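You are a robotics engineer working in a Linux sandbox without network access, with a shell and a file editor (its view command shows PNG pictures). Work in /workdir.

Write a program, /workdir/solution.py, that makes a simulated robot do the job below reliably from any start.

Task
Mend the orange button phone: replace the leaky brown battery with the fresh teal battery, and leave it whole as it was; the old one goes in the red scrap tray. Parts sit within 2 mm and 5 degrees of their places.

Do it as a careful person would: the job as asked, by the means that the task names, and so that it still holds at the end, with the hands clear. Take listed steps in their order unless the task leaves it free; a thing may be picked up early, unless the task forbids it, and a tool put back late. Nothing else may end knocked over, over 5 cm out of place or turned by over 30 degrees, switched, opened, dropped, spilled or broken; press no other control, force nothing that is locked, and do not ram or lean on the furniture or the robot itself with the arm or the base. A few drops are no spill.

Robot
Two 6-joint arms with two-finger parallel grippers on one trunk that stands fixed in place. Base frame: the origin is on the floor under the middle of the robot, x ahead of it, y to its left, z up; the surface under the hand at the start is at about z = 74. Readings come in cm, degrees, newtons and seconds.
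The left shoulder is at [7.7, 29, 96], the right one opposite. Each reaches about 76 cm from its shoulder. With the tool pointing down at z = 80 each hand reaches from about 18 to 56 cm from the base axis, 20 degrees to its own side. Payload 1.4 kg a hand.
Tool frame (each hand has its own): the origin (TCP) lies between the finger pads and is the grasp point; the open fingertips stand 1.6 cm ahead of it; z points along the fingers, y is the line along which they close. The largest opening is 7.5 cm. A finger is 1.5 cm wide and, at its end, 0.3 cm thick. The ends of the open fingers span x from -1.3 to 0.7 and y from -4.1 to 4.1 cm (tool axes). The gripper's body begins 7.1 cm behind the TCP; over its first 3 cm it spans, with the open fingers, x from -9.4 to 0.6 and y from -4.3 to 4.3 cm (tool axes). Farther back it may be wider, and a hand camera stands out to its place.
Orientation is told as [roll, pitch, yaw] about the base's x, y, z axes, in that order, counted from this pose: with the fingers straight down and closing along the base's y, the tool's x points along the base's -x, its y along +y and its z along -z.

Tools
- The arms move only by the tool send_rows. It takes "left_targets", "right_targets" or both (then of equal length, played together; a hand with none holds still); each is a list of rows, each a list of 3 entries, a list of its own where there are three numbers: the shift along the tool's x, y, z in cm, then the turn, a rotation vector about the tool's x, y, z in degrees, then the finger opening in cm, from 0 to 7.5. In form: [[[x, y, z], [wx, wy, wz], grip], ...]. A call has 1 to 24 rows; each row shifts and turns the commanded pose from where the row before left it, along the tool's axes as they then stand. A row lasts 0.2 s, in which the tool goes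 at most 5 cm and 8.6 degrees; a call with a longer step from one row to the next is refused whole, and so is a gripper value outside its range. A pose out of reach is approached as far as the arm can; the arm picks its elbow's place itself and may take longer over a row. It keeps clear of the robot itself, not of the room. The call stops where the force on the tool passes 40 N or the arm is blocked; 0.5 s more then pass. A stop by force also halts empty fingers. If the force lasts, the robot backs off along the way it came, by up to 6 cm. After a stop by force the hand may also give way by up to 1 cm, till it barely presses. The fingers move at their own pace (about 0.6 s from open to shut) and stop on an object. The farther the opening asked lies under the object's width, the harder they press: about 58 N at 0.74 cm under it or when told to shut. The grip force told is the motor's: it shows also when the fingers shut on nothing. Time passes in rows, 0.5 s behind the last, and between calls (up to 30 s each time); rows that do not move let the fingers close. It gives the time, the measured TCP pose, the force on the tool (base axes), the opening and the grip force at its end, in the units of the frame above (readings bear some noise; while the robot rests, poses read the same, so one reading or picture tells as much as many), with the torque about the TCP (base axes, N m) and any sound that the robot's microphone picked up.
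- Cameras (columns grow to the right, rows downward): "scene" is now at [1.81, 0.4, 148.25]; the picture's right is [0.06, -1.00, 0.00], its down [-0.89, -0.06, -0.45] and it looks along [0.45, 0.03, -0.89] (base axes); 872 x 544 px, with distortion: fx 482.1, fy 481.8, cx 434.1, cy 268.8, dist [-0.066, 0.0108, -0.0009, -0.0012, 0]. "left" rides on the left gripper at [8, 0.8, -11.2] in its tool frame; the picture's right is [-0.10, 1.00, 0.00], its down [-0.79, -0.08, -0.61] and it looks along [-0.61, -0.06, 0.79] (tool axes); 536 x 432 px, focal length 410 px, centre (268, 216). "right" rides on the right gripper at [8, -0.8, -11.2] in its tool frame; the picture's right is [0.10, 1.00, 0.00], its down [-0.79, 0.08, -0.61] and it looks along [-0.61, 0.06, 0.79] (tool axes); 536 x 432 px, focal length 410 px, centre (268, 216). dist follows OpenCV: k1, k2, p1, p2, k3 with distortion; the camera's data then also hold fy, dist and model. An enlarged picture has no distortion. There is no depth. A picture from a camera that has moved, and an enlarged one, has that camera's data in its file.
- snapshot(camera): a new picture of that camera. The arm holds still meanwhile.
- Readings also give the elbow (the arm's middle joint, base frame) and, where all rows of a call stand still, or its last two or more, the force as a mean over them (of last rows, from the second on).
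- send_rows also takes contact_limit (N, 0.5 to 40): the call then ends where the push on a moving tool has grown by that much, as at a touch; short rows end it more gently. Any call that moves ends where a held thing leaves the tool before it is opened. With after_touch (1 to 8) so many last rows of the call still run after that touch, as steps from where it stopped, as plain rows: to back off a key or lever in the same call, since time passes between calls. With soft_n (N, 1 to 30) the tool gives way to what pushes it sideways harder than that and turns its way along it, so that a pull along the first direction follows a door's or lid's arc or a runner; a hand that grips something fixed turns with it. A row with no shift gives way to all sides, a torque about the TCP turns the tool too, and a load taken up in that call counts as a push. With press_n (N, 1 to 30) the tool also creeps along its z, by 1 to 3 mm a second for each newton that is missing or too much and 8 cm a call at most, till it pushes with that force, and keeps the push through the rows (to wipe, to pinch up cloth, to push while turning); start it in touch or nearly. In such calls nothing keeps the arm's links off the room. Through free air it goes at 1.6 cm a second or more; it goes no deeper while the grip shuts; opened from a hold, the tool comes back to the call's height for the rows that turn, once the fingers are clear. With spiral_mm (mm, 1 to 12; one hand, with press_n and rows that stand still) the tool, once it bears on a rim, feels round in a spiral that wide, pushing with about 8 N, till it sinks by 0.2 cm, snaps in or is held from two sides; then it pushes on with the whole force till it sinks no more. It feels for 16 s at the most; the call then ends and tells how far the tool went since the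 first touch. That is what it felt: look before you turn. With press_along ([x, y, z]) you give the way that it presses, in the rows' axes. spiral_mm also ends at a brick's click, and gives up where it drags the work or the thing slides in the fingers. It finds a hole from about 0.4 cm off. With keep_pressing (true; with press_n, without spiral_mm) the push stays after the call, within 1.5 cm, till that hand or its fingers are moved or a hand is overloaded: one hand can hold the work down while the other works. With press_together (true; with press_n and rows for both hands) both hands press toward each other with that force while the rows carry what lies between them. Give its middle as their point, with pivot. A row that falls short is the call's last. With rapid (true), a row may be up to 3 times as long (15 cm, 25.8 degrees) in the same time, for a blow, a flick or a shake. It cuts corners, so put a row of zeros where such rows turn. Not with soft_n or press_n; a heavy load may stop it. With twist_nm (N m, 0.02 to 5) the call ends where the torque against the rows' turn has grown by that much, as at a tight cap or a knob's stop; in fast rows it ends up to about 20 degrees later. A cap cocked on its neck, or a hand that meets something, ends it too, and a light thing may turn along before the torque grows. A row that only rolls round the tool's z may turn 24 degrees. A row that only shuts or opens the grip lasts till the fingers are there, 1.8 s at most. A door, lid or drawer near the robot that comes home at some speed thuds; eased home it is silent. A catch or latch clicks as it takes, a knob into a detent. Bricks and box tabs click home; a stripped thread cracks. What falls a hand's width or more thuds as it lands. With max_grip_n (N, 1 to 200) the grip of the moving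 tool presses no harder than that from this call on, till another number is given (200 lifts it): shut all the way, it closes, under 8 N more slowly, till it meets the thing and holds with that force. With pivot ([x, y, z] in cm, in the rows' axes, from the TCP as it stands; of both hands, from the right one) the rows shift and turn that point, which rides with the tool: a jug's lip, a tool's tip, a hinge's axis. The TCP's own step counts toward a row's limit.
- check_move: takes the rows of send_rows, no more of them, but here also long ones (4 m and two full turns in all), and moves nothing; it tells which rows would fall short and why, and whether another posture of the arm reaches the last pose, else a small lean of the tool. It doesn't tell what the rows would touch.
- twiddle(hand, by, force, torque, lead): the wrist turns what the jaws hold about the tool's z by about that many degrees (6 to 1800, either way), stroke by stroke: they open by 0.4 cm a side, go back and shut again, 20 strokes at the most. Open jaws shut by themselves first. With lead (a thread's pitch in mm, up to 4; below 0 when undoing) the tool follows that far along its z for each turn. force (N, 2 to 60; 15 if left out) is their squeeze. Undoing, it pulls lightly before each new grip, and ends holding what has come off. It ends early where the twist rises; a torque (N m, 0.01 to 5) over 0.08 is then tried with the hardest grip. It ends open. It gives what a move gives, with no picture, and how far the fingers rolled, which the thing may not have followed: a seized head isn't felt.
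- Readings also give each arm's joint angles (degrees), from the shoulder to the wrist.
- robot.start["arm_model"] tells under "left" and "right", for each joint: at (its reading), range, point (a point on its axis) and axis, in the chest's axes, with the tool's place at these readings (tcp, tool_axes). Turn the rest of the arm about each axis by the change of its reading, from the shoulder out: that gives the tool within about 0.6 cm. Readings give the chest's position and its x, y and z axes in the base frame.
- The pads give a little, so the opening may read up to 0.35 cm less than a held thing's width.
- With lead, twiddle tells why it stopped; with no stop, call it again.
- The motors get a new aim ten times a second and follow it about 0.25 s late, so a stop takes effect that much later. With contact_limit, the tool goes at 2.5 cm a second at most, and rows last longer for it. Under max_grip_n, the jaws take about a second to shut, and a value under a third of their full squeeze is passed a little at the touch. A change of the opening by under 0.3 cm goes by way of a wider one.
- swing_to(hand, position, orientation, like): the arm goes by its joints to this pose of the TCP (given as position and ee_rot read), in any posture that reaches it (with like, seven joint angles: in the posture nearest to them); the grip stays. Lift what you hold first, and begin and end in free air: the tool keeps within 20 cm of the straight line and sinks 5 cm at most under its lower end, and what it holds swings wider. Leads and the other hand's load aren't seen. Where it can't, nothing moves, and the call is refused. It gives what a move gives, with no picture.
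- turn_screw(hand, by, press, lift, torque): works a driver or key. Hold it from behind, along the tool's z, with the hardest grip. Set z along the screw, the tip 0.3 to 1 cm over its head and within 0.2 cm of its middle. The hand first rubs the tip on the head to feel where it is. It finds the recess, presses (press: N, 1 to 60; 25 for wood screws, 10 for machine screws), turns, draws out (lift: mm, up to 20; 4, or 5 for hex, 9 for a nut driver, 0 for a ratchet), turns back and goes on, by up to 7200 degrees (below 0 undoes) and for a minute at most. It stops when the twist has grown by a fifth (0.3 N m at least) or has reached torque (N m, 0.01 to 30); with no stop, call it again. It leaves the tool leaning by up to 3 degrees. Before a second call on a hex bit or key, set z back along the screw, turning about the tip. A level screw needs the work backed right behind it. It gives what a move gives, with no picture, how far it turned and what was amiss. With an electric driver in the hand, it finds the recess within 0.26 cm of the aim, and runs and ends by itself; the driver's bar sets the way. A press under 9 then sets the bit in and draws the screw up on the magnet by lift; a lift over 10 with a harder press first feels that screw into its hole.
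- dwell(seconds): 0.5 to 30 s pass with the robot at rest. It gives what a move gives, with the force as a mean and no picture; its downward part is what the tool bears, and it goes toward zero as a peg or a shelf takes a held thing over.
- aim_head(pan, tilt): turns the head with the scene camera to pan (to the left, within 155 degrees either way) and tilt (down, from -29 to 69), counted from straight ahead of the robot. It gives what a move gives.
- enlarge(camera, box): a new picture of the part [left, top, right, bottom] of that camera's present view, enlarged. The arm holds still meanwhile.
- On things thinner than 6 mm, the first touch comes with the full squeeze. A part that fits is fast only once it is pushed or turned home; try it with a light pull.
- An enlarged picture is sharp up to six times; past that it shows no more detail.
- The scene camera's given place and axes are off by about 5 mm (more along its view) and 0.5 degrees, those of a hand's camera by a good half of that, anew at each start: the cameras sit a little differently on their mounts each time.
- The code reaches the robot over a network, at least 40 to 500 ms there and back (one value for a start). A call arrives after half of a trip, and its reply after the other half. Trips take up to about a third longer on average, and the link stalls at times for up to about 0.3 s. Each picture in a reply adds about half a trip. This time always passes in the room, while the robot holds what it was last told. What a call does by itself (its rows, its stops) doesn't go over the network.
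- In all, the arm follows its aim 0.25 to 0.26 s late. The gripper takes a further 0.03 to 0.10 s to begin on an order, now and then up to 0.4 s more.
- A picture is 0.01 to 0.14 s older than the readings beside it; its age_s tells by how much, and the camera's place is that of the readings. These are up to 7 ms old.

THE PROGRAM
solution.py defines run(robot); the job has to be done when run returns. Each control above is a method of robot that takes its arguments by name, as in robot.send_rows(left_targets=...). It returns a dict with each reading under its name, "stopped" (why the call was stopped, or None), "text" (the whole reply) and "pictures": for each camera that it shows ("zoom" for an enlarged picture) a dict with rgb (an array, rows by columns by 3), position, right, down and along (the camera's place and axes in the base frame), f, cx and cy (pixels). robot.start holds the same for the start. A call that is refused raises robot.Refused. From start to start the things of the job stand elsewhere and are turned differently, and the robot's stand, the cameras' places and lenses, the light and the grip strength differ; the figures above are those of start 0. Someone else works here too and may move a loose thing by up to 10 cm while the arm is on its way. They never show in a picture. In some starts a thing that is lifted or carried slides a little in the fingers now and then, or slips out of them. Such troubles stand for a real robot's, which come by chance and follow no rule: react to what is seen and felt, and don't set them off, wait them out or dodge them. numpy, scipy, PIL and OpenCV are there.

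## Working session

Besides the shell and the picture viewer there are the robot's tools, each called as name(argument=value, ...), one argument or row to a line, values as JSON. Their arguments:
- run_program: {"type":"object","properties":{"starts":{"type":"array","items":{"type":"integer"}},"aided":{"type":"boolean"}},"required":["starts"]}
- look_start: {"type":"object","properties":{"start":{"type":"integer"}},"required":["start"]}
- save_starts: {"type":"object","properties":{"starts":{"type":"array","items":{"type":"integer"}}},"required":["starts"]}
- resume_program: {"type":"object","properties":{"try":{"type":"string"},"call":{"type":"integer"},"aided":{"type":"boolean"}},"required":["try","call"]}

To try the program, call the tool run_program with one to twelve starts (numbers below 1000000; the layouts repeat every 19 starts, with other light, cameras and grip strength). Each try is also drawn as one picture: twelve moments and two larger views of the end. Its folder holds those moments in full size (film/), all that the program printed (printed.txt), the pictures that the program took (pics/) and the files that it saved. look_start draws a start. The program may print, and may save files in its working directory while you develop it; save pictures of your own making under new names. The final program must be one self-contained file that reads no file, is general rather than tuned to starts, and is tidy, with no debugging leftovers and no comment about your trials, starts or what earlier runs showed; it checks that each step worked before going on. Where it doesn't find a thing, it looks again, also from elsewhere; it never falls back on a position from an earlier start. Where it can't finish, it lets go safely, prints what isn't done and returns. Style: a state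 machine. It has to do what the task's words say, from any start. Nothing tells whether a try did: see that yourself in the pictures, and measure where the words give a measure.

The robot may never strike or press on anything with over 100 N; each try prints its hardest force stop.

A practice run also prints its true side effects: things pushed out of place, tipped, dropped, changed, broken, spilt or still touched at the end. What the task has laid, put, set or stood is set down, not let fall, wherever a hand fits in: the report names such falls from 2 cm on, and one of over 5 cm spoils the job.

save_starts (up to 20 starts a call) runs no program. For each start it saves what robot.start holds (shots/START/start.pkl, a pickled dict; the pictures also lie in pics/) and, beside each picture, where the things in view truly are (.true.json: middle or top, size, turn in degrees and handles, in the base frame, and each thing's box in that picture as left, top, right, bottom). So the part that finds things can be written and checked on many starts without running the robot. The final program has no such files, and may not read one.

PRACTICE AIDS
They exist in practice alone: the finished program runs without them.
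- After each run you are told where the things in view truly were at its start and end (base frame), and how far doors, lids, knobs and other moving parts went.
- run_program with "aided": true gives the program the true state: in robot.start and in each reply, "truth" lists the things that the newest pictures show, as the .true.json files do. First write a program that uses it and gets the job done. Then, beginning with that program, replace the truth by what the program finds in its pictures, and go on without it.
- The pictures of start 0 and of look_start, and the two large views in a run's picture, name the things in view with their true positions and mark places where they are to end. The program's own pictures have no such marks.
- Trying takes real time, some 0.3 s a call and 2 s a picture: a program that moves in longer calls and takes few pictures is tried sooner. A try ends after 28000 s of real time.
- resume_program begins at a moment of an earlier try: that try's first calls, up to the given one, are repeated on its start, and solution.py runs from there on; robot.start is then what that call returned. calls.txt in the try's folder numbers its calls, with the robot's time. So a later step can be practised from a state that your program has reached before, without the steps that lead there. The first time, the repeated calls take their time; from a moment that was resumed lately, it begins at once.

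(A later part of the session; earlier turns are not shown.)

View /workdir/runs/060_start5012/film.png

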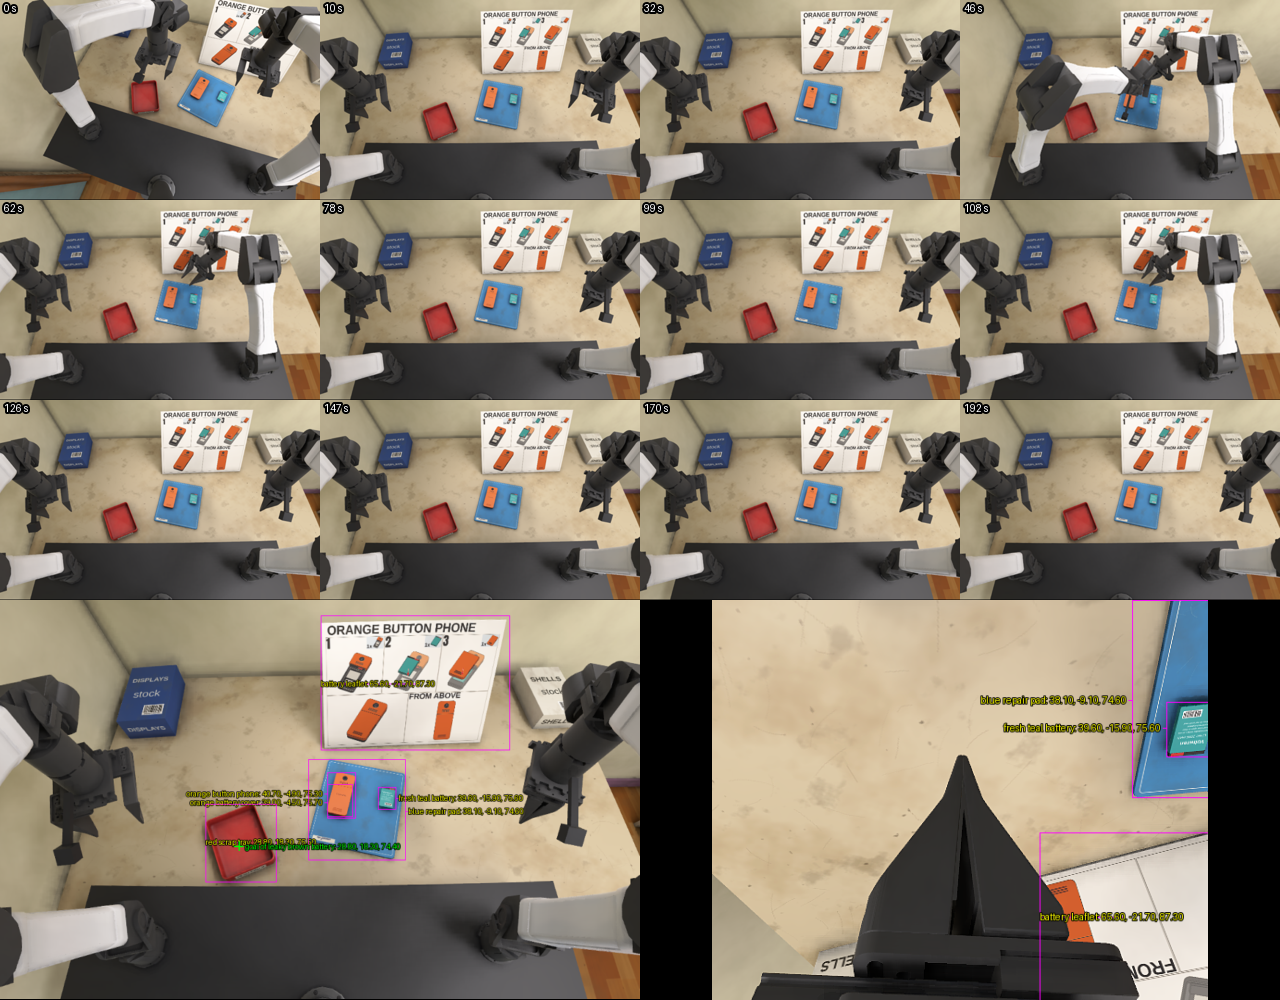

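```bash
cd /workdir && ls runs/060_start5012 runs/060_start5012/pics | head -80; head -40 runs/060_start5012/calls.txt; ls dev src; cat src/a_vision.py
```

```text
runs/060_start5012:
calls.txt
film
film.png
pics
printed.txt
solution.py

runs/060_start5012/pics:
000_left.json
000_left.png
000_right.json
000_right.png
000_scene.json
000_scene.png
003_right.json
003_right.png
007_left.json
007_left.png
009_scene.json
009_scene.png
011_scene.json
011_scene.png
012_zoom.json
012_zoom.png
015_right.json
015_right.png
019_left.json
019_left.png
024_scene.json
024_scene.png
026_scene.json
026_scene.png
027_zoom.json
027_zoom.png
030_right.json
030_right.png
034_left.json
034_left.png
039_scene.json
039_scene.png
041_scene.json
041_scene.png
042_zoom.json
042_zoom.png
045_right.json
045_right.png
049_left.json
049_left.png
054_scene.json
054_scene.png
056_scene.json
056_scene.png
057_zoom.json
057_zoom.png
060_right.json
060_right.png
064_left.json
064_left.png
069_scene.json
069_scene.png
071_scene.json
071_scene.png
072_zoom.json
072_zoom.png
075_right.json
075_right.png
079_left.json
079_left.png
084_scene.json
084_scene.png
086_scene.json
086_scene.png
087_zoom.json
087_zoom.png
089_right.json
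089_right.png
093_left.json
093_left.png
098_scene.json
1 1.8 s send_rows
2 2.9 s send_rows
3 3.1 s snapshot
4 5.2 s send_rows
5 6.3 s send_rows
6 6.5 s snapshot
7 8.0 s aim_head
8 8.1 s snapshot
9 9.7 s aim_head
10 9.8 s snapshot
11 10.3 s enlarge
12 15.4 s send_rows
13 15.5 s snapshot
14 19.1 s send_rows
15 23.6 s send_rows
16 23.8 s snapshot
17 26.9 s send_rows
18 30.2 s send_rows
19 31.4 s aim_head
20 31.6 s snapshot
21 33.0 s aim_head
22 33.1 s snapshot
23 33.6 s enlarge
24 38.3 s send_rows
25 38.5 s snapshot
26 42.1 s send_rows
27 46.4 s send_rows
28 46.6 s snapshot
29 49.8 s send_rows
30 53.1 s send_rows
31 54.2 s aim_head
32 54.6 s snapshot
33 56.0 s aim_head
34 56.2 s snapshot
35 56.8 s enlarge
36 61.8 s send_rows
37 61.9 s snapshot
38 65.6 s send_rows
39 69.8 s send_rows
40 70.0 s snapshot
dev:
bundle.py
ctx.sh
dbg.py
drift.py
e1.py
e12.py
e13.py
e14.py
e15.py
e16.py
e17.py
e18.py
e19.py
e2.py
e20.py
e21.py
e3.py
e4.py
e40.py
e41.py
e5.py
e6.py
e7.py
e8.py
e9.py
ed.py
fing1.py
fing2.py
kin0.py
last.sh
lib0.py
lib1.py
lib2.py
mk.sh
mkrep.py
mont.py
ov.py
p1.py
p2.py
proof.py
rel.py
res_cover.py
rp.py
rs.py
sab.py
sab2.py
sum.py
t1.py
t10.py
t11.py
t12.py
t13.py
t14.py
t15.py
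t16.py
t17.py
t18.py
t19.py
t2.py
t20.py
t21.py
t22.py
t23.py
t24.py
t25.py
t26.py
t27.py
t28.py
t29.py
t3.py
t30.py
t31.py
t32.py
t33.py
t34.py
t35.py
t36.py
t37.py
t38.py
t39.py
t4.py
t40.py
t41.py
t42.py
t43.py
t44.py
t45.py
t46.py
t47.py
t48.py
t49.py
t5.py
t50.py
t51.py
t52.py
t53.py
t54.py
t55.py
t56.py
t57.py
t58.py
t59.py
t6.py
t60.py
t61.py
t62.py
t63.py
t64.py
t7.py
t70.py
t71.py
t72.py
t73.py
t74.py
t75.py
t76.py
t77.py
t78.py
t79.py
t8.py
t80.py
t81.py
t82.py
t9.py
vis0.py
yaw.py

src:
a_vision.py
b_robot.py
c_task.py
"""Mend the orange phone: cover off, old battery into the scrap tray, fresh battery in, cover on.

Units are cm, degrees and N; poses are 4 x 4 matrices. A thing's frame lies in the middle of its top face, with x
toward the phone's head and z up. The head camera finds things roughly. Each hand then measures them with its own
camera and moves relative to what it sees, so the errors of the arm's readings cancel.
"""
import re
from collections import Counter, namedtuple
from contextlib import suppress
from enum import Enum
from functools import partial
from itertools import chain, islice, product
from operator import attrgetter, itemgetter

import cv2
import numpy as np
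from numpy.linalg import inv, norm
from scipy.ndimage import gaussian_filter1d
from scipy.spatial.transform import Rotation

TABLE = 74.0
# The stretch of table that is searched, and how near to the robot a hand can still get at a thing.
BENCH_MIDDLE, BENCH_HALF, NEAREST = 44, (26, 46), 22.5
LEAFLET_WIDTH, LEAFLET_LEAN = 42, 30


class Trouble(Exception):
    """A step did not work out."""


class Blocked(Trouble):
    """The fingers have come down on something."""


# ---------------------------------------------------------------- poses

def frame(axes=np.eye(3), origin=(0, 0, 0)):
    pose = np.eye(4)
    pose[:3, :3], pose[:3, 3] = axes, origin
    return pose


def shift(x=0.0, y=0.0, z=0.0):
    return frame(origin=(x, y, z))


def turn(x=0.0, y=0.0, z=0.0):
    return frame(Rotation.from_rotvec([x, y, z], degrees=True).as_matrix())


def to_six(pose):
    """The pose as a shift and a rotation vector."""
    return np.r_[pose[:3, 3], Rotation.from_matrix(pose[:3, :3]).as_rotvec(degrees=True)]


def from_six(six):
    return shift(*six[:3]) @ turn(*six[3:])


def place(pose, points):
    return np.asarray(points) @ pose[:3, :3].T + pose[:3, 3]


def heading(pose):
    return np.degrees(np.arctan2(pose[1, 0], pose[0, 0]))


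def lean(pose):
    return np.degrees(np.arccos(min(pose[2, 2], 1)))


def offset(pose, goal):
    """How far a pose is shifted and turned from its goal, in the axes that both are given in."""
    return np.r_[pose[:3, 3] - goal[:3, 3], to_six(pose @ inv(goal))[3:]]


def displaced(pose, by):
    """The pose with this offset added."""
    return frame(turn(*by[3:])[:3, :3] @ pose[:3, :3], pose[:3, 3] + by[:3])


def apart(one, other):
    """The level distance between two poses."""
    return norm(one[:2, 3] - other[:2, 3])


FAR_AWAY = shift(200)


# ---------------------------------------------------------------- pictures

class View:
    """A picture with its camera's pose and a mask of what the robot itself hides."""

    def __init__(self, picture, pose=None):
        axes = np.array([picture["right"], picture["down"], picture["along"]]).T
        self.pose = frame(Rotation.from_matrix(axes).as_matrix(), picture["position"]) if pose is None else pose
        self.rgb = picture["rgb"].astype(np.float32)
        self.focal = picture["f"]
        self.centre = np.array([picture["cx"], picture["cy"]]) - 0.5
        self.radial = picture["dist"][:2] if "dist" in picture else (0, 0)
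        self.hidden = np.zeros(self.rgb.shape[:2], np.uint8)

    def project(self, points):
        local = place(inv(self.pose), points)
        ray = local[..., :2] / np.maximum(local[..., 2:], 0.5)
        r2 = np.minimum((ray ** 2).sum(-1, keepdims=True), 2)
        return self.centre + self.focal * ray * (1 + self.radial[0] * r2 + self.radial[1] * r2 ** 2)

    def sample(self, pixels):
        return cv2.remap(self.rgb, pixels.astype(np.float32), None, cv2.INTER_LINEAR, borderMode=cv2.BORDER_REPLICATE)

    def shows(self, pixels):
        height, width = self.hidden.shape
        column, row = np.moveaxis(np.round(pixels).astype(int), -1, 0)
        inside = (column >= 4) & (row >= 4) & (column < width - 4) & (row < height - 4)
        return inside & (self.hidden[row.clip(0, height - 1), column.clip(0, width - 1)] == 0)

    def hide(self, points):
        """Mask the convex hull of these points."""
        hull = cv2.convexHull(np.round(self.project(points)).astype(np.int32))
        cv2.fillConvexPoly(self.hidden, hull, 1)
        cv2.polylines(self.hidden, [hull], True, 1, 5)

    def hide_balls(self, balls):
        """Mask balls given as rows of x, y, z and radius."""
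        depths = place(inv(self.pose), balls[:, :3])[:, 2]
        for pixel, depth, radius in zip(self.project(balls[:, :3]), depths, balls[:, 3]):
            if depth > radius:
                cv2.circle(self.hidden, np.round(pixel).astype(int).tolist(), int(self.focal * radius / depth), 1, -1)

    def from_above(self, plane, half_x, half_y, cell):
        """A grid on this plane: its points, the colour masks there and where it is in sight."""
        x, y = np.meshgrid(np.arange(-half_x, half_x, cell), np.arange(-half_y, half_y, cell), indexing="ij")
        points = place(plane, np.stack([x, y, 0 * x], -1))
        pixels = self.project(points)
        return points, colours(self.sample(pixels), self.rgb[::8, ::8]), self.shows(pixels)

    def share(self, colour, plane, half_x, half_y):
        """The share of this colour in the visible part of a rectangle."""
        _, masks, seen = self.from_above(plane, half_x, half_y, 0.1)
        return masks[colour][seen].sum() / max(seen.sum(), 30)


def tints(rgb):
    """Red over green, green over blue, and brightness."""
    level = np.log(rgb + 12)
    return level[..., 0] - level[..., 1], level[..., 1] - level[..., 2], rgb.max(-1)


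def table_like(warm, yellow, bright):
    return (abs(warm - 0.11) < 0.2) & (abs(yellow - 0.2) < 0.2) & (bright > 60)


def colours(rgb, whole):
    """Colour masks. Brown and white are much like the table, so they are judged against it in the whole picture.

    Where glare has burnt out a channel, the tint is stronger than it shows.
    """
    warm, yellow, bright = shown = tints(rgb)
    around = np.stack(tints(whole), -1).reshape(-1, 3)
    table = around[table_like(*around.T) & (around[:, 1] > 0.09) & (around[:, 2] > 90)]
    usual = np.median(np.vstack([table, [[0.1, 0.2, 170]] * 20]), 0)
    warmer, yellower, brighter = (tint - level for tint, level in zip(shown, usual))
    burnt = rgb > 249
    glowing, bluish = warm + 0.22 * burnt[..., 0], yellow - 0.07 * burnt[..., 2]
    return {
        "orange": (glowing > 0.3 + 0.25 * yellow) & (yellow > 0.3) | burnt[..., 0] & (yellow > 0.5),
        "red": (glowing > 0.5) & (yellow < 0.28),
        "teal": (warm < -0.22) & (bluish > -0.1),
        "dark": (abs(warm) < 0.3) & (abs(yellow) < 0.2) & (bright < 90),
        "table": table_like(*shown) | burnt.all(-1),
        "brown": (abs(warmer - 0.17) < 0.13) & (abs(yellower - 0.17) < 0.22) & (brighter < -12),
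        "white": (abs(warmer + 0.05) < 0.15) & (abs(yellower + 0.22) < 0.14) & (brighter > -60) | burnt.all(-1),
    }


# ---------------------------------------------------------------- edge models

# What sets the left side of an edge off from its right side. DULL is brown or grey on blue; LINE is a thin dark line.
WARM, COOL, DULL, ORANGE, GREEN, DARK, BRIGHT, LINE = range(8)


def contrast(rgb, kind):
    red, green, blue = np.moveaxis(np.log(rgb + 12), -1, 0)
    if kind in (WARM, COOL, DULL):
        return {WARM: 1, COOL: -1, DULL: 2}[kind] * (red - blue)
    if kind == ORANGE:
        return 1.4 * (green - blue) + 0.7 * (red - green)
    if kind == GREEN:
        return 2 * (green - blue) + 0.7 * (green - red)
    return (2 if kind == BRIGHT else -2) * np.log(rgb.sum(-1) + 36)


def line(start, end, kind, step=0.15, trim=0.1):
    """Edge samples, one a row: point, direction, kind."""
    start, length = np.array(start, float), norm(np.subtract(end, start))
    along = (end - start) / length
    spots = np.linspace(trim, length - trim, max(2, int(length / step)))[:, None]
    return np.c_[start + spots * along, np.tile([*along, kind], (len(spots), 1))]


def arc(x, y, z, radius, first, last, kind, step=0.12):
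    count = int(np.radians(last - first) * radius / step)
    angle = np.radians(first + (last - first) * (np.arange(count) + 0.5) / count)
    cos, sin, one = np.cos(angle), np.sin(angle), np.ones(count)
    return np.c_[x + radius * cos, y + radius * sin, z * one, -sin, cos, 0 * one, kind * one]


def label(x0, x1, y0, y1, z, kind):
    corners = [(x0, y0, z), (x1, y0, z), (x1, y1, z), (x0, y1, z)]
    return np.vstack([line(corners[i - 1], corners[i], kind, 0.1, 0.06) for i in range(4)])


def outline(x0, x1, half, r0, r1, kind, z=0.0):
    """A rectangle whose corners at x0 and x1 are rounded by r0 and r1."""
    edges = [line((x0 + r0, -half, z), (x1 - r1, -half, z), kind), line((x1, r1 - half, z), (x1, half - r1, z), kind),
             line((x1 - r1, half, z), (x0 + r0, half, z), kind), line((x0, half - r0, z), (x0, r0 - half, z), kind)]
    corners = ((x1 - r1, r1 - half, r1, -90), (x1 - r1, half - r1, r1, 0),
               (x0 + r0, half - r0, r0, 90), (x0 + r0, r0 - half, r0, 180))
    return np.vstack(edges + [arc(x, y, z, r, first, first + 90, kind, 0.08) for x, y, r, first in corners if r])


def facing(edges, eye):
    """How squarely the wall under each edge faces the eye."""
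    sight = eye - edges[:, :3]
    return (edges[:, 4] * sight[:, 0] - edges[:, 3] * sight[:, 1]) / norm(sight, axis=1)


def silhouette(edges, eye, depth):
    """The outline of a slab with this top: walls that face the eye show their lower edge."""
    edges = edges.copy()
    edges[facing(edges, eye) > 0, 2] -= depth
    return edges


LENS = arc(4.32, 0, 0, 0.65, 0, 360, DARK)
SEAM = line((2.0, -2.3, 0), (2.0, 2.3, 0), LINE)
PLUS_MARK = label(1.4, 1.8, -1.5, -0.3, -0.17, WARM)
RIBS = np.vstack([line((x, -1, 0), (x, 1, 0), DARK) for x in (-2.98, -2.67, -2.36)])


def closed_phone_edges(eye):
    return np.vstack([silhouette(outline(-5.6, 5.6, 2.4, 0.7, 0.7, ORANGE), eye, 0.77), SEAM, LENS])


def open_phone_edges(chassis, eye):
    head = outline(2.03, 5.6, 2.4, 0, 0.7, ORANGE)
    head = head[(head[:, 4] > -0.999) | (facing(head, eye) < 0)]
    upper, lower = (outline(-5.58, 5.6, 2.3, 0.7, 0.7, chassis, z) for z in (-0.72, -1.42))
    body = np.vstack([upper[facing(upper, eye) < -0.03], lower[facing(lower, eye) > 0.2]])
    return np.vstack([silhouette(head, eye, 0.77), LENS, PLUS_MARK, body[body[:, 0] < 1]])


def cover_edges(eye):
    return silhouette(outline(-3.8, 3.8, 2.4, 0.7, 0, ORANGE), eye, 0.77)


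def cover_on_phone_edges(eye):
    """Against the phone's head, the cover's upper end does not show."""
    edges = cover_edges(eye)
    return edges[edges[:, 4] < 0.999]


def battery_edges(wrapper, barcode, eye):
    """Walls that face the eye are left out: their lower edge is lost in shadow or in the bay."""
    edges = outline(-2.65, 2.27, 1.7, 0, 0, wrapper)
    edges = edges[np.where(edges[:, 4] > 0.999, edges[:, 1] > -0.2, facing(edges, eye) < 0.03)]
    return np.vstack([edges, label(2.28, 2.65, -1.51, -0.3, 0, WARM), label(-2.185, -1.444, -1.377, 0.33, 0, barcode)])


def finger_edges(opening):
    corners = np.array([[0.5, 0, 1.5], [0.5, 0.281, 1.61], [0.53, 0.748, -1.18], [0.57, 2.337, -5.1],
                        [-0.77, -0.024, 1.4], [-3.865, 0.128, -2.1]]) + [0, opening / 2, 0]
    stretches = ((1, 0, 0.05, 0.08), (2, 1, 0.13, 0.25), (3, 2, 0.2, 0.3), (4, 5, 0.3, 0.3))
    mirrored = corners * [1, -1, 1]
    return np.vstack([line(corners[a], corners[b], DARK, step, trim) for a, b, step, trim in stretches]
                     + [line(mirrored[b], mirrored[a], DARK, step, trim) for a, b, step, trim in stretches])


# top: usual height over the table; patches: stretches of the top face as (colour, from x, to x);
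# models: what its edges look like from a given eye, one for each kind of ground.
Thing = namedtuple("Thing", "name size top patches models")
CLOSED = Thing("closed phone", (11.2, 4.8, 1.5), 2.1, (("orange", -5.6, 5.6),), (closed_phone_edges,))
OPEN = Thing("open phone", (11.2, 4.8, 1.5), 2.1, (("orange", 2.0, 5.6), ("dark", -5.6, -4.2)),
             (partial(open_phone_edges, DULL), partial(open_phone_edges, DARK)))
COVER = Thing("cover", (7.6, 4.8, 0.77), 1.0, (("orange", -3.8, 3.8),), (cover_edges,))
COVER_ON_PHONE = COVER._replace(top=OPEN.top, models=(cover_edges, cover_on_phone_edges))
OLD = Thing("old battery", (5.3, 3.4, 0.55), 1.3, (("brown", -2.6, 2.6),),
            (partial(battery_edges, GREEN, BRIGHT), partial(battery_edges, DULL, BRIGHT)))
FRESH = Thing("fresh battery", (5.3, 3.4, 0.55), 1.3, (("teal", -2.6, 2.6),),
              (partial(battery_edges, GREEN, WARM), partial(battery_edges, COOL, WARM)))
TRAY = Thing("scrap tray", (15.0, 12.0, 3.0), 1.5, (("red", -7.5, 7.5),), ())
COVERS = (COVER, COVER_ON_PHONE)
PARTS = (OLD, FRESH, *COVERS)

# Where the parts belong, in the phone's frame.
BAY = shift(-1.44, 0, -0.23)
BACK = shift(-1.8, 0, 0)


def corners_of(thing, pose):
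    length, width, height = thing.size
    return place(pose, list(product((-length / 2, length / 2), (-width / 2, width / 2), (0, -height))))


# ---------------------------------------------------------------- finding things

Sighting = namedtuple("Sighting", "pose quality")
UNSEEN = Sighting(FAR_AWAY, 0.0)
# How many pixels an edge is sought across, round by round.
NEAR, MID, WIDE = (6, 3, 2), (14, 10, 6, 3, 2), (30, 20, 12, 6, 3, 2)
# How far a guessed pose may be off, along and about its own axes.
UNSURE, TRACKED = (2, 2, 1, 4, 4, 6), (0.5, 0.5, 0.2, 0.8, 0.8, 2)
HELD, SLIPPED = (0.2, 0.1, 0.15, 0.7, 1.5, 0.7), (1, 0.1, 0.5, 1.5, 10, 1.5)
# The quality of a fit: the share of its visible edge samples that match.
POOR, FAIR, GOOD, SURE = 0.6, 0.7, 0.8, 0.93
NUDGES = [from_six(1e-3 * axis) for axis in np.eye(6)]


def trace(view, edges, pose, reach):
    """Seek each edge sample across its edge, within reach pixels.

    Gives the pixels found, the normals, which samples are in sight and which of them have met an edge.
    """
    pixels = view.project(place(pose, edges[:, :3]))
    along = view.project(place(pose, edges[:, :3] + 0.01 * edges[:, 3:6])) - pixels
    along /= norm(along, axis=1, keepdims=True) + 1e-12
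    normals = np.c_[-along[:, 1], along[:, 0]]
    offsets = np.arange(-reach - 3, reach + 3.01, 0.5)
    grid = pixels[:, None] + offsets[None, :, None] * normals[:, None]
    profile = sum(view.sample(grid + side * along[:, None]) for side in (-1.5, 0, 1.5)) / 3
    value = np.zeros(profile.shape[:2])
    for kind in np.unique(edges[:, 6]):
        value[edges[:, 6] == kind] = contrast(profile[edges[:, 6] == kind], kind)
    is_line = edges[:, 6] == LINE
    ridge, step = value[:, 6:-6] - np.maximum(value[:, 1:-11], value[:, 11:-1]), value[:, 3:-9] - value[:, 9:-3]
    response = gaussian_filter1d(np.where(is_line[:, None], ridge, step), 1, axis=1) * view.shows(grid[:, 6:-6])
    best = np.argmax(response * (1 - 0.4 * (offsets[6:-6] / reach) ** 2), 1)
    index = np.arange(len(edges))

    window = profile[index[:, None], best[:, None] + np.arange(13)]
    ramp = np.einsum("nkc,nc->nk", window, window[:, :2].mean(1) - window[:, -2:].mean(1))
    slope = np.clip(ramp[:, :-1] - ramp[:, 1:], 0, None) ** 2 + 1e-9
    light = window.sum(2)
    dip = np.clip(np.minimum(light[:, :2].mean(1), light[:, -2:].mean(1))[:, None] - light, 0, None) ** 2 + 1e-9
    fine = np.where(is_line, dip @ (np.arange(13) - 6) / dip.sum(1), slope @ (np.arange(12) - 5.5) / slope.sum(1))
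    seen = view.shows(pixels)
    found = pixels + (offsets[6 + best] + 0.5 * fine)[:, None] * normals
    return found, normals, seen, seen & (response[index, best] > 0.15)


def fit(view, model, guess, reaches, doubt):
    """Fit an edge model to the view by robust least squares. An unsure guess needs more of its edges in sight."""
    pose = guess
    for reach in reaches:
        stiffness = (reach / np.array(doubt, float)) ** 2
        edges = model(place(inv(pose), view.pose[:3, 3]))
        found, normals, seen, met = trace(view, edges, pose, reach)

        def misses(trial):
            return ((view.project(place(trial, edges[:, :3])) - found) * normals).sum(1)

        for round_ in range(4):
            miss = misses(pose)
            slopes = np.stack([(misses(pose @ nudge) - miss) / 1e-3 for nudge in NUDGES], 1)
            weights = met / (1 + (miss / max(0.5, 0.5 * reach * 0.6 ** round_)) ** 2)
            normal = slopes.T @ (weights[:, None] * slopes) + np.diag(stiffness)
            pull = slopes.T @ (weights * miss) + stiffness * to_six(inv(guess) @ pose)
            pose = pose @ from_six(-np.linalg.solve(normal, pull))
    return Sighting(pose, (met & (abs(misses(pose)) < 1)).sum() / max(seen.sum(), 60 if doubt is UNSURE else 40))


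def best_of(sightings):
    """The best sighting; a convincing one ends the search."""
    best = UNSEEN
    for sighting in sightings:
        best = max(best, sighting, key=attrgetter("quality"))
        if best.quality > SURE:
            break
    return best


def follow(view, thing, last, doubt):
    """Fit the thing near its last pose, seeking farther only if needed."""
    return best_of(fit(view, model, last, reaches, doubt) for reaches in (MID, NEAR, WIDE) for model in thing.models)


def improve(view, thing, sighting):
    """A partial fit may cling to a wrong edge: try it with either end swung aside, shifted, or leaning on something."""
    end = 0.35 * thing.size[0]
    swings = [shift(x) @ turn(z=angle) @ shift(-x) for x in (end, -end) for angle in (5, -5)]
    shifts = [shift(0.6), shift(-0.6), shift(y=0.6), shift(y=-0.6)]
    leans = [turn(x, y) for x, y in product((0, 12, -12, 26, -26), (0, 12, -12))]
    rounds = [(swings + shifts, MID, 0), (leans, WIDE, 0.04), (leans[:9], MID, 0.04)]
    for changes, reaches, gain in rounds if thing in PARTS else rounds[:1]:
        if 0.15 < sighting.quality < SURE:
            other = best_of(fit(view, model, sighting.pose @ change, reaches, UNSURE)
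                            for change in changes for model in thing.models)
            sighting = other if other.quality > sighting.quality + gain else sighting
    return sighting


def spot(view, thing, centre, half_x, half_y, least=0.45, cell=0.25):
    """Match the thing's colour patches in a top view. Yields level poses, the likeliest first."""
    points, masks, seen = view.from_above(shift(*centre), half_x, half_y, cell)
    votes = {colour: np.where(seen, 2.0 * masks[colour] - 1, 0).astype(np.float32) for colour, _, _ in thing.patches}
    radius = int((norm(thing.size[:2]) / 2 + 1.5) / cell)
    x, y = np.mgrid[-radius:radius + 1, -radius:radius + 1] * cell
    angles = np.arange(-90, 90 if len(thing.patches) == 1 else 270, 5)
    scores = np.zeros((len(angles), *seen.shape), np.float32)
    for score, angle in zip(scores, np.radians(angles)):
        along, across = x * np.cos(angle) + y * np.sin(angle), y * np.cos(angle) - x * np.sin(angle)
        for colour, x0, x1 in thing.patches:
            outside = np.maximum(np.maximum(x0 - along, along - x1), abs(across) - thing.size[1] / 2)
            inner, ring = outside < 0, (outside > 0.1) & (outside < 1.1)
            kernel = (inner / inner.sum() - ring / ring.sum()) / (2 * len(thing.patches))
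            score += cv2.filter2D(votes[colour], -1, kernel.astype(np.float32), borderType=cv2.BORDER_CONSTANT)
    while scores.max() >= least:
        k, i, j = np.unravel_index(scores.argmax(), scores.shape)
        yield Sighting(shift(*points[i, j]) @ turn(z=angles[k]), float(scores[k, i, j]))
        scores[:, norm(points - points[i, j], axis=2) < thing.size[1]] = 0


def find_leaflet(view, cell=0.2):
    """A frame in the middle of the leaflet's foot. The sheet leans back from there, and x points away behind it.

    The foot is the nearest long straight line behind which the picture turns white.
    """
    points, masks, seen = view.from_above(shift(BENCH_MIDDLE + 10, 0, TABLE), *BENCH_HALF, cell)
    white = masks["white"] & seen
    onsets = points[1:-1][seen[:-2] & ~white[:-2] & white[1:-1] & white[2:]]
    distances, lines = np.arange(0, 100, cell), []
    for across in (turn(z=angle) for angle in np.arange(-30, 30, 0.5)):
        lengths = np.convolve(np.histogram(onsets @ across[:3, 0], distances)[0], [cell] * 3, "same")
        lines += [(min(length, LEAFLET_WIDTH) - 0.5 * distance, across @ shift(distance, 0, TABLE))
                  for length, distance in zip(lengths, distances[1:]) if length > 0.6 * LEAFLET_WIDTH]
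    if not lines:
        return FAR_AWAY
    _, foot = max(lines, key=itemgetter(0))
    x, y, _ = place(inv(foot), onsets).T
    return foot @ shift(y=np.median(y[abs(x) < 3 * cell])) @ turn(y=LEAFLET_LEAN)


def distance_from(leaflet, points):
    """How far points are from the leaflet and the space behind it."""
    x, y, _ = np.moveaxis(place(inv(leaflet), points), -1, 0)
    return np.hypot(np.maximum(-x, 0), np.maximum(abs(y) - LEAFLET_WIDTH / 2 - 2, 0))


def free_places(view, near, leaflet, cell=0.5):
    """Points of bare table for a part, well clear of the leaflet. Near, roomy and easily seen ones come first."""
    points, masks, seen = view.from_above(shift(BENCH_MIDDLE, 0, TABLE), *BENCH_HALF, cell)
    bare = cv2.medianBlur(np.uint8(masks["table"] & seen), 3)
    room = cv2.distanceTransform(np.pad(bare, 1), cv2.DIST_L2, 5)[1:-1, 1:-1] * cell
    free = (room > 5.2) & (distance_from(leaflet, points) > 11)
    points, room = points[::2, ::2][free[::2, ::2]], room[::2, ::2][free[::2, ::2]]
    cramped = 5 * np.maximum(7 - room, 0) + 1.5 * np.maximum(NEAREST + 9 - points[:, 0], 0)
    return points[np.argsort(norm(points[:, :2] - near[:2, 3], axis=1) + cramped)]


def likeness(view, thing, sighting):
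    """The cover's outline is much the same both ways round, so the ribs at its lower end count as well."""
    return sighting.quality + (0.2 * trace(view, RIBS, sighting.pose, 6)[3].mean() if thing in COVERS else 0)


def bears_lens(view, pose):
    """Whether a supposed cover is in truth the upper part of the phone."""
    return any(view.share("dark", pose @ shift(x), 0.5, 0.5) > 0.3 for x in (2.5, -2.5))


def recognise(view, thing, rough):
    """Fit the thing's edges around a rough pose, either way round."""
    tries = list(product((0, -0.4, 0.4, -0.8, 0.8), (MID, WIDE), thing.models))
    ways = [best_of(fit(view, model, rough @ turn(z=way) @ shift(x), reaches, UNSURE) for x, reaches, model in tries)
            for way in (0, 180)]
    found = max((improve(view, thing, way) for way in ways), key=partial(likeness, view, thing))
    return UNSEEN if thing in COVERS and bears_lens(view, found.pose) else found


def has_colour(view, thing, pose):
    """Whether enough of the thing is in sight there, in its own colour."""
    colour, first, last = thing.patches[0]
    _, masks, seen = view.from_above(pose @ shift((first + last) / 2), (last - first) / 2, thing.size[1] / 2, 0.1)
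    return (masks[colour] & seen).mean() > 0.25


def search(view, thing, centre, radius, most=4):
    """Yields sightings of the thing around this point."""
    for rough in islice(spot(view, thing, centre, radius, radius, least=0.25), most):
        found = recognise(view, thing, rough.pose) if thing.models else rough
        if found.quality and has_colour(view, thing, found.pose):
            yield found


def holds_old_battery(view, tray, cell=0.2):
    """Whether there is a brown patch inside the tray's red outline."""
    _, masks, seen = view.from_above(tray, 11, 11, cell)
    red = cv2.medianBlur(np.uint8(masks["red"] & seen), 3)
    outlines, _ = cv2.findContours(red, cv2.RETR_EXTERNAL, cv2.CHAIN_APPROX_SIMPLE)
    if not outlines:
        return False
    inside = cv2.fillConvexPoly(np.zeros_like(red), cv2.convexHull(max(outlines, key=cv2.contourArea)), 1)
    return (cv2.erode(inside, np.ones((7, 7))) & masks["brown"] & seen).sum() * cell ** 2 > 3
```

```bash
cd /workdir && cat src/b_robot.py
```

```text
# ---------------------------------------------------------------- the robot

DOWN = frame(np.diag([-1.0, 1.0, -1.0]))
HOVER = 5.0
# An upward force beyond the joints' friction.
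TOUCH = 6.0

# Tool axes. Balls are x, y, z, radius; a finger's y counts outward from its pad.
FINGER_BALLS = np.array([[0, 0.2, 1.1, 0.55], [-0.4, 0.3, 0, 0.9], [-0.5, 0.7, -1.8, 1.1], [-2.2, 0.5, -1.6, 0.9],
                         [-0.7, 1.1, -3.8, 1.3], [-3.8, 0.9, -3.4, 1.1], [-0.8, 1.2, -6, 1.5], [-3.4, 1.2, -6, 1.5],
                         [-5.8, 1.2, -5.6, 1.5], [-7.6, 1.2, -6.8, 1.5]])
BODY_BALLS = np.array([[x, y, -8.6, 2.0] for x in (-1, -4.4, -7.8) for y in (-2.9, 0, 2.9)]
                      + [[-4.4, 0, z, 3.5] for z in (-11, -14, -17)]
                      + [[2, 0, -11, 1.3], [5, 0, -12.5, 1.5], [8.7, 0, -12, 2.2]])
KNUCKLE = [[0.55, 0.85, -1.1], [0.55, 0, -1.1], [-3.1, 0, -1.1]]
FINGER_HULLS = np.array([[[0.55, 0, 1.7], [0.55, 0.35, 1.7], [-0.6, -0.05, 1.7], *KNUCKLE],
                         [*KNUCKLE, [0.6, 2.5, -5.2], [0.6, 2.5, -7], [-8, 0, -6.5]]])
BODY_HULL = np.array(list(product((-9.4, 0.5), (-6, 6), (-6.15, -8))))
# The plate that the arms stand on: its front edge, and its lower and upper face.
STAND_FRONT, STAND_LOW, STAND_HIGH = 15.2, 79.0, 85.3
# How far each joint's command must lead before the joint overcomes its friction, in degrees.
SLACK = np.array([0.11, 0.29, 0.12, 0.1, 0.14, 0.13])


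def astride(depth, pitch=0.0):
    """The tool's pose in a part's frame, with the fingertips this deep beside it and the wrist pitched back."""
    return shift(z=-depth) @ turn(y=-pitch) @ DOWN @ shift(-0.1 - min(pitch / 30, 0.45), 0, -1.6)


def has_moved(before, after):
    error = offset(after, before)
    return norm(error[:2]) > 3 or abs(error[5]) > 20


def still(thing, before, after):
    """The newer pose, provided that the thing lies about where it did."""
    if has_moved(before, after):
        raise Trouble(f"the {thing.name} has moved")
    return after


def gap(balls, others):
    return (norm(balls[:, None, :3] - others[None, :, :3], axis=2) - balls[:, None, 3] - others[None, :, 3]).min()


# ease is 1 for a well bent elbow. A nearly straight one is unsteady, and a folded one stiff.
Posture = namedtuple("Posture", "balls ease")


class Arm:
    """The arm's kinematics and bulk."""

    def __init__(self, model, chest):
        self.moving = [i for i, axis in enumerate(model["axis"]) if np.any(axis)]
        self.start, self.limits = (np.array(model[key])[self.moving] for key in ("at", "range"))
        axes, points = (np.array(model[key])[self.moving] for key in ("axis", "point"))
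        self.axes = axes @ chest[:3, :3].T / norm(axes, axis=1, keepdims=True)
        self.points = place(chest, points)
        self.tool = chest @ frame(Rotation.from_matrix(np.transpose(model["tool_axes"])).as_matrix(), model["tcp"])
        self.neighbour = None  # the other arm's balls when it is parked
        self.leaflet = FAR_AWAY

    def forward(self, joints):
        """The tool's pose, the joints' places, and the tool's shift and turn for a degree of each joint."""
        link, points, axes = np.eye(4), [], []
        turns = Rotation.from_rotvec(self.axes * (joints - self.start)[:, None], degrees=True).as_matrix()
        for rotation, point, axis in zip(turns, self.points, self.axes):
            link = link @ frame(rotation, point - rotation @ point)
            points.append(place(link, point))
            axes.append(link[:3, :3] @ axis)
        pose = link @ self.tool
        return pose, np.array(points), np.c_[np.radians(np.cross(axes, pose[:3, 3] - points)), axes].T

    def solve(self, goal):
        """Joint angles for this pose, clear of their limits and of a stretched elbow, or None."""
        joints, (low, high) = self.start, self.limits.T
        for _ in range(25):
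            pose, _, slopes = self.forward(joints)
            error = offset(goal, pose)
            if abs(error).max() < 0.01:
                return joints if min(*(joints - low), *(high - joints)) > 6 and joints[2] > 32 else None
            step = np.linalg.solve(slopes.T @ slopes + 1e-4 * np.eye(6), slopes.T @ error)
            joints = np.clip(joints + step * min(1, 25 / abs(step).max()), low, high)
        return None

    def balls(self, joints, opening):
        """Balls that enclose the hand and the forearm."""
        pose, points, _ = self.forward(joints)
        finger = FINGER_BALLS + [0, opening / 2, 0, 0]
        hand = np.vstack([finger, finger * [1, -1, 1, 1], BODY_BALLS])
        hand[:, :3] = place(pose, hand[:, :3])
        elbow, wrist, base = points[2], points[3], place(pose, [-4.4, 0, -16.6])
        motor = base + 6 * (points[4] - base) / norm(points[4] - base)
        forearm = [[*(wrist + share * (elbow - wrist)), 4.2] for share in np.linspace(0.2, 1, 5)]
        return np.vstack([hand, [*motor, 3.9], [*(motor + wrist) / 2, 4], [*wrist, 4.8], forearm])

    def before_leaflet(self, balls):
        return (distance_from(self.leaflet, balls[:, :3]) - balls[:, 3]).min()

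    def posture(self, goal, opening):
        """The arm at this pose, or None where that is out of reach or too near the robot's stand or the leaflet."""
        joints = self.solve(goal)
        if joints is None:
            return None
        balls = self.balls(joints, opening)
        x, _, z, radius = balls.T
        to_stand = np.hypot(np.maximum(x - STAND_FRONT, 0), z - z.clip(STAND_LOW, STAND_HIGH)) - radius
        if to_stand.min() < 0.7 or self.before_leaflet(balls) < 2:
            return None
        return Posture(balls, np.interp(joints[2], (30, 65, 130, 170), (0, 1, 1, 0.3)))

    def ease(self, goal):
        """How well the arm works at this pose and above it, clear of the parked one: from 0 (not at all) to 1."""
        if abs(heading(goal @ DOWN)) > 100:
            return 0
        least = 1
        for height in (0, HOVER):
            posture = self.posture(shift(z=height) @ goal, 5)
            if posture is None or gap(posture.balls, self.neighbour) < 2:
                return 0
            least = min(least, posture.ease)
        return least


class Link:
    """Calls the robot. Keeps its newest readings and what was last heard of the cover's catch."""

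    def __init__(self, robot):
        self.robot, self.readings, self.catch = robot, robot.start, None

    def act(self, control, **arguments):
        try:
            self.readings = getattr(self.robot, control)(**arguments)
        except self.robot.Refused as refusal:
            raise Trouble(f"the robot refused a move: {refusal}") from refusal
        heard = " ".join(text for text in self.readings["text"].splitlines() if text.startswith("heard"))
        self.catch = [self.catch, *re.findall("snap|pop", heard)][-1]
        return self.readings

    def picture(self, camera, box=None):
        if box is None:
            return self.robot.snapshot(camera=camera)["pictures"][camera]
        return self.robot.enlarge(camera=camera, box=[float(edge) for edge in box])["pictures"]["zoom"]


class Hand:
    """One arm with its gripper and camera. part is what it holds, and hold that part's pose in the tool's frame."""

    def __init__(self, link, name):
        self.link, self.name, self.side = link, name, 1 if name == "left" else -1
        start = link.readings
        self.arm = Arm(start["arm_model"][name], frame(np.transpose(start["chest axes"]), start["chest position"]))
        self.rest = shift(24, 34 * self.side, TABLE + 23) @ turn(z=20 * self.side) @ DOWN
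        self.asked_opening, self.part, self.hold, self.mount, self.other = 7.5, None, np.eye(4), None, None
        self.slack, self.way_out = np.zeros(6), None

    def pair_with(self, other):
        self.other, self.arm.neighbour = other, other.arm.posture(other.rest, 7.5).balls

    @property
    def pose(self):
        readings = self.link.readings
        axes = Rotation.from_euler("xyz", readings[f"{self.name}_ee_rot"], degrees=True).as_matrix()
        return frame(axes, readings[f"{self.name}_position"]) @ DOWN

    @property
    def opening(self):
        return self.link.readings[f"{self.name}_width"]

    @property
    def upthrust(self):
        return self.link.readings[f"{self.name}_ft_force"][2]

    @property
    def grip_depth(self):
        """How far the fingertips reach below the top of the held part."""
        return -place(inv(self.hold), [[0.55, 0, 1.6], [-0.3, 0, 1.6]])[:, 2].min()

    @property
    def joints(self):
        return np.array(self.link.readings[f"{self.name}_joint angles"])[self.arm.moving]

    @property
    def balls(self):
        return self.arm.balls(self.joints, self.opening)

    # Moving

    def send(self, steps, **options):
        """Play steps of (shift, turn)."""
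        rows = [[list(map(float, step[:3])), list(map(float, step[3:])), self.asked_opening] for step in steps]
        reply = self.link.act("send_rows", **{f"{self.name}_targets": rows}, **options)
        if self.part and self.opening < self.part.size[1] - 0.8:
            lost, self.part = self.part, None
            raise Trouble(f"the {lost.name} left the fingers")
        if reply["stopped"]:
            raise Trouble(f"the {self.name} arm was stopped: {reply['stopped']}")

    def move(self, goal, pace=2.5, rests=0):
        """One straight move from the read pose to the goal, plus the slack of the joints that turn back."""
        slopes = self.arm.forward(self.joints)[2]
        turns = np.linalg.lstsq(slopes, offset(goal, self.pose), rcond=None)[0]
        before, self.slack = self.slack, np.where(abs(turns) > 0.03, np.sign(turns) * SLACK, self.slack)
        way = to_six(inv(self.pose) @ displaced(goal, slopes @ (self.slack - before)))
        count = int(max(norm(way[:3]) / pace, norm(way[3:]) / 7)) + 1
        steps = [np.r_[turn(*way[3:] * i / count)[:3, :3].T @ way[:3], way[3:]] / count for i in range(count)]
        steps += [np.zeros(6)] * rests
        for first in range(0, len(steps), 24):
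            self.send(steps[first:first + 24])

    def relax(self):
        """Take back the slack, which the joints would slowly creep through."""
        lead, self.slack = self.arm.forward(self.joints)[2] @ self.slack, np.zeros(6)
        self.send([to_six(inv(self.pose) @ displaced(self.pose, -lead))])

    def nudge(self, goal):
        """A slow, fine move. Small errors are corrected only in part, which keeps the arm from hunting."""
        error = offset(goal, self.pose)
        self.move(displaced(self.pose, error * np.where(abs(error) < 0.25, 0.7, 1)), 0.7, rests=2)

    def go(self, goal, pace=2.5, within=1.0):
        """Move till the soft arm has arrived. Where it hunts, correct less and ask for less."""
        for share, allowed in ((1, within), (1, within), (0.6, within), (0.6, 2 * within), (1, 2 * within)):
            self.move(displaced(self.pose, share * offset(goal, self.pose)), pace)
            error = offset(self.pose, goal)
            if norm(error[:3]) < allowed and norm(error[3:]) < 4:
                return
        raise Trouble(f"the {self.name} arm did not get to its goal")

    def rise(self, height, pace=1.0):
        self.go(shift(z=height) @ self.pose, pace, within=0.7)

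    def jaws(self, opening, rows=2, **options):
        self.asked_opening = float(opening)
        self.send(np.zeros((rows, 6)), **options)

    def press(self, force, down, rows=12, slide=(0, 0, 0), **options):
        """Push along a direction of the base frame, and slide so far meanwhile."""
        down, slide = np.array([down / norm(down), slide]) @ self.pose[:3, :3]
        self.send([np.r_[slide / rows, 0, 0, 0]] * rows, press_n=force, press_along=down.tolist(), **options)

    def lift_off(self):
        """Take back any push, which the soft arm has stored in its command, and rise just clear without dragging."""
        start = self.pose
        for _ in range(12):
            self.move(shift(*(start - self.pose)[:2, 3], 1) @ self.pose, 0.4)
            if self.pose[2, 3] > start[2, 3] + 0.8:
                return
        raise Trouble(f"the {self.name} hand does not come free")

    def park(self):
        if self.way_out is not None:
            way_out, self.way_out = self.way_out, None
            self.lift_off()
            self.go(way_out, 1.0)
        if norm(self.pose[:3, 3] - self.rest[:3, 3]) > 3:
            if self.pose[2, 3] < TABLE + 7:
                self.rise(TABLE + 8.5 - self.pose[2, 3])
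            self.go(self.rest, 3.5, within=2)

    # Seeing

    def calibrate(self):
        """Find where the camera sits on the gripper from its own open fingers, which need a bright ground."""
        for x, y, opening in ((0, 0, 7.5), (9, 5, 5.0), (9, -12, 7.5), (16, -4, 5.0)):
            self.asked_opening = opening
            self.go(shift(x, y * self.side) @ self.rest, 3.5, within=2)
            self.jaws(opening)
            view = View(self.link.picture(self.name))
            view.pose = inv(self.pose) @ view.pose
            edges = finger_edges(self.opening)
            fingers = fit(view, lambda eye: edges, np.eye(4), (50, *WIDE), (1, 1, 1, 0.3, 0.3, 0.3))
            if fingers.quality > GOOD:
                self.mount = inv(fingers.pose) @ view.pose
                return
        raise Trouble(f"the {self.name} camera does not show its fingers clearly")

    def look(self):
        """A view with the robot and the held part masked. It also notes how the part now sits in the fingers."""
        pose = self.pose
        view = View(self.link.picture(self.name), pose @ self.mount)
        view.hide(place(pose, BODY_HULL))
        for hull, side in product(FINGER_HULLS, (1, -1)):
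            view.hide(place(pose, (hull + [0, self.opening / 2, 0]) * [1, side, 1]))
        view.hide_balls(self.other.balls)
        if self.part:
            held = follow(view, self.part, pose @ self.hold, HELD)
            if held.quality < FAIR:
                slips = (pose @ turn(y=angle) @ self.hold @ shift(x)
                         for angle, x in product((0, 12, -12, 25, -25, 45, -45), (0, 0.6, -0.6)))
                slipped = best_of(fit(view, model, slip, WIDE, SLIPPED) for slip in slips for model in self.part.models)
                held = slipped if slipped.quality > held.quality + 0.08 else held
            if held.quality < POOR:
                raise Trouble(f"the {self.part.name} is not seen properly in the fingers")
            self.hold = inv(pose) @ held.pose
            view.hide(corners_of(self.part, pose @ self.hold))
        return view

    def seek(self, thing, guess, view=None):
        """Find a thing around where it was last seen."""
        view = view or self.look()
        near = improve(view, thing, follow(view, thing, guess, UNSURE))
        found = best_of(chain([near], search(view, thing, guess[:3, 3], 14)))
        if found.quality < GOOD:
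            raise Trouble(f"the {self.name} hand does not see the {thing.name}")
        return found.pose

    def track(self, thing, last, view=None):
        """The thing's pose now. While the other hand grips the phone it may hide it, but also keeps it in place."""
        view = view or self.look()
        found = follow(view, thing, last, TRACKED)
        if found.quality > FAIR:
            return found.pose
        return last if self.other.part else self.seek(thing, last, view)

    # Moving by sight

    def hover(self, thing, guess, spot_on_it):
        """Go over a thing and give its pose as this hand sees it."""
        self.go(shift(z=HOVER) @ guess @ spot_on_it, within=1.5)
        return self.seek(thing, guess)

    def align(self, thing, pose, spot_on_it, tolerance):
        """Bring the tool to a pose in the thing's frame, within a tolerance along each of that frame's axes."""
        for _ in range(10):
            self.nudge(pose @ spot_on_it)
            if self.upthrust > TOUCH:
                self.lift_off()
                raise Blocked(f"something is in the fingers' way at the {thing.name}")
            pose = still(thing, pose, self.track(thing, pose))
            error = offset(inv(pose) @ self.pose, spot_on_it)
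            if np.all(abs(error[:3]) < tolerance) and norm(error[3:]) < 2:
                return pose
        if np.all(abs(error[:3]) < 2 * np.array(tolerance)):
            return pose
        raise Trouble(f"the {self.name} hand does not settle at the {thing.name}")

    def straddle(self, part, thing, pose, grip):
        """Bring the open fingers down on both sides of a part. The pose and the grip are those of the thing seen."""
        self.asked_opening = part.size[1] + (1.0 if part is COVER else 0.7)
        pose = self.align(thing, pose, shift(z=1.1) @ grip, (0.35, 0.17, 0.3))
        pose = self.align(thing, pose, grip, (0.3, 0.25, 0.1))
        self.relax()
        return pose

    def draw(self, part, pose, grip, way):
        """Draw a part along under the shut fingertips."""
        self.jaws(0, 3, max_grip_n=20)
        pose = self.align(part, pose, shift(z=0.8) @ grip, (0.3, 0.3, 0.3))
        self.press(3, -pose[:3, 2], 7)
        self.press(3, -pose[:3, 2], 16, slide=pose[:3, :3] @ way)
        self.lift_off()

    def clasp(self, part, pose, force):
        """Close on the part, which centres it between the fingers."""
        self.jaws(0, 6, max_grip_n=force)
        if abs(self.opening - part.size[1]) > 0.4:
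            raise Trouble(f"the fingers closed to {self.opening:.1f} cm, not on the {part.name}")
        seen = inv(self.pose) @ pose
        self.part, self.hold = part, shift(y=-seen[1, 3]) @ seen
        self.look()

    def release(self):
        """Open wider than the phone, so that the fingers cannot take hold of it."""
        self.part = None
        self.jaws(OPEN.size[1] + 1, 4)

    def carry(self, goal, height):
        """Take the held part to above the goal, with its underside at this height."""
        for over, pace in ((self.pose @ self.hold, 0.6), (goal, 1.5)):
            lift = height - corners_of(self.part, over)[:, 2].min()
            self.go(shift(z=lift) @ over @ inv(self.hold), pace, within=0.5)
            self.look()

    def seat(self, phone, home, rim, play, landed):
        """Lower the held part by sight into the phone, from the height rim on within this play of its home.

        It is done at the height landed. Where the part comes down on an edge, it is lifted and lined up anew, once.
        """
        stalled, last_height, lifted = 0, np.inf, False
        for _ in range(30):
            phone = still(OPEN, phone, self.track(OPEN, phone))
            error = offset(inv(phone) @ self.pose @ self.hold, home)
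            height, tilt = error[2], abs(error[3:]).max()
            inside = np.all(abs(error[:2]) < 2 * np.array(play)) and tilt < 4
            on_line = np.all(abs(error[:2]) < np.add(play, 0.3 * max(height - rim - 0.2, 0))) and tilt < 1.5
            sinking = on_line or inside and height < rim - 0.2
            stalled = stalled + 1 if sinking and last_height - 0.05 < height < rim + 0.2 else 0
            stuck, last_height = stalled > 2 or self.upthrust > TOUCH, height
            if inside and height < (landed + 0.15 if stalled > 1 or stuck else landed) or self.link.catch == "snap":
                return phone
            if stuck and lifted:
                break
            if stuck:
                self.lift_off()
                lifted = True
            else:
                target = min(height - 0.35, rim + 0.3) if sinking else rim + 0.3
                self.nudge(phone @ shift(z=target) @ home @ inv(self.hold))
        self.lift_off()
        raise Trouble(f"the {self.part.name} does not go into its place")

    def lower(self):
        """Lower the held part till it rests: it then pushes back, or the soft arm no longer follows its command."""
        stalled = 0
        with suppress(Trouble):
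            for _ in range(20):
                before = self.pose[2, 3]
                self.move(shift(z=-0.5) @ self.pose, 0.4)
                stalled = stalled + 1 if before - self.pose[2, 3] < 0.17 else 0
                if stalled == 3 or self.upthrust > TOUCH:
                    break
            self.move(shift(z=0.3 * max(stalled, 0.6)) @ self.pose, 0.4)

    def set_down(self):
        self.lower()
        pose = self.pose @ self.hold
        self.release()
        self.rise(HOVER)
        return pose


class Head:
    """The scene camera."""

    def __init__(self, link, hands):
        self.link, self.hands = link, hands

    def aim(self, pan, tilt):
        self.link.act("aim_head", pan=pan, tilt=tilt)

    def look(self, box=None):
        view = View(self.link.picture("scene", box))
        for hand in self.hands:
            view.hide_balls(hand.balls)
        return view

    def find(self, thing, view, hints=()):
        """The thing's pose or None. Hints and colour suggest places; the edges in a close view must agree."""
        suggested = (each for each in spot(view, thing, (BENCH_MIDDLE, 0, TABLE + thing.top), *BENCH_HALF)
                     if each.pose[0, 3] > NEAREST and distance_from(self.hands[0].arm.leaflet, each.pose[:3, 3]) > 0)
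        if not thing.models:
            return next((each.pose for each in suggested if each.quality > 0.55), None)
        size = np.array(view.hidden.shape[::-1])
        for rough in [*hints, *(each.pose for each in islice(suggested, 8))]:
            corner = np.clip(view.project(rough[:3, 3]) - size / 10, 0, size * 4 / 5)
            close = self.look([*corner, *(corner + size / 5)])
            pose, quality = best_of(chain([recognise(close, thing, rough)], search(close, thing, rough[:3, 3], 8, 1)))
            plausible = quality > FAIR and lean(pose) < 45 and abs(pose[2, 3] - rough[2, 3]) < 3.5
            if plausible and has_colour(close, thing, pose):
                eye, sight = close.pose[:3, 3], pose[:3, 3] - close.pose[:3, 3]
                axes = pose if thing in PARTS and lean(pose) > 10 else turn(z=heading(pose))
                return frame(axes[:3, :3], eye + sight * (rough[2, 3] - eye[2]) / sight[2])
        return None
```

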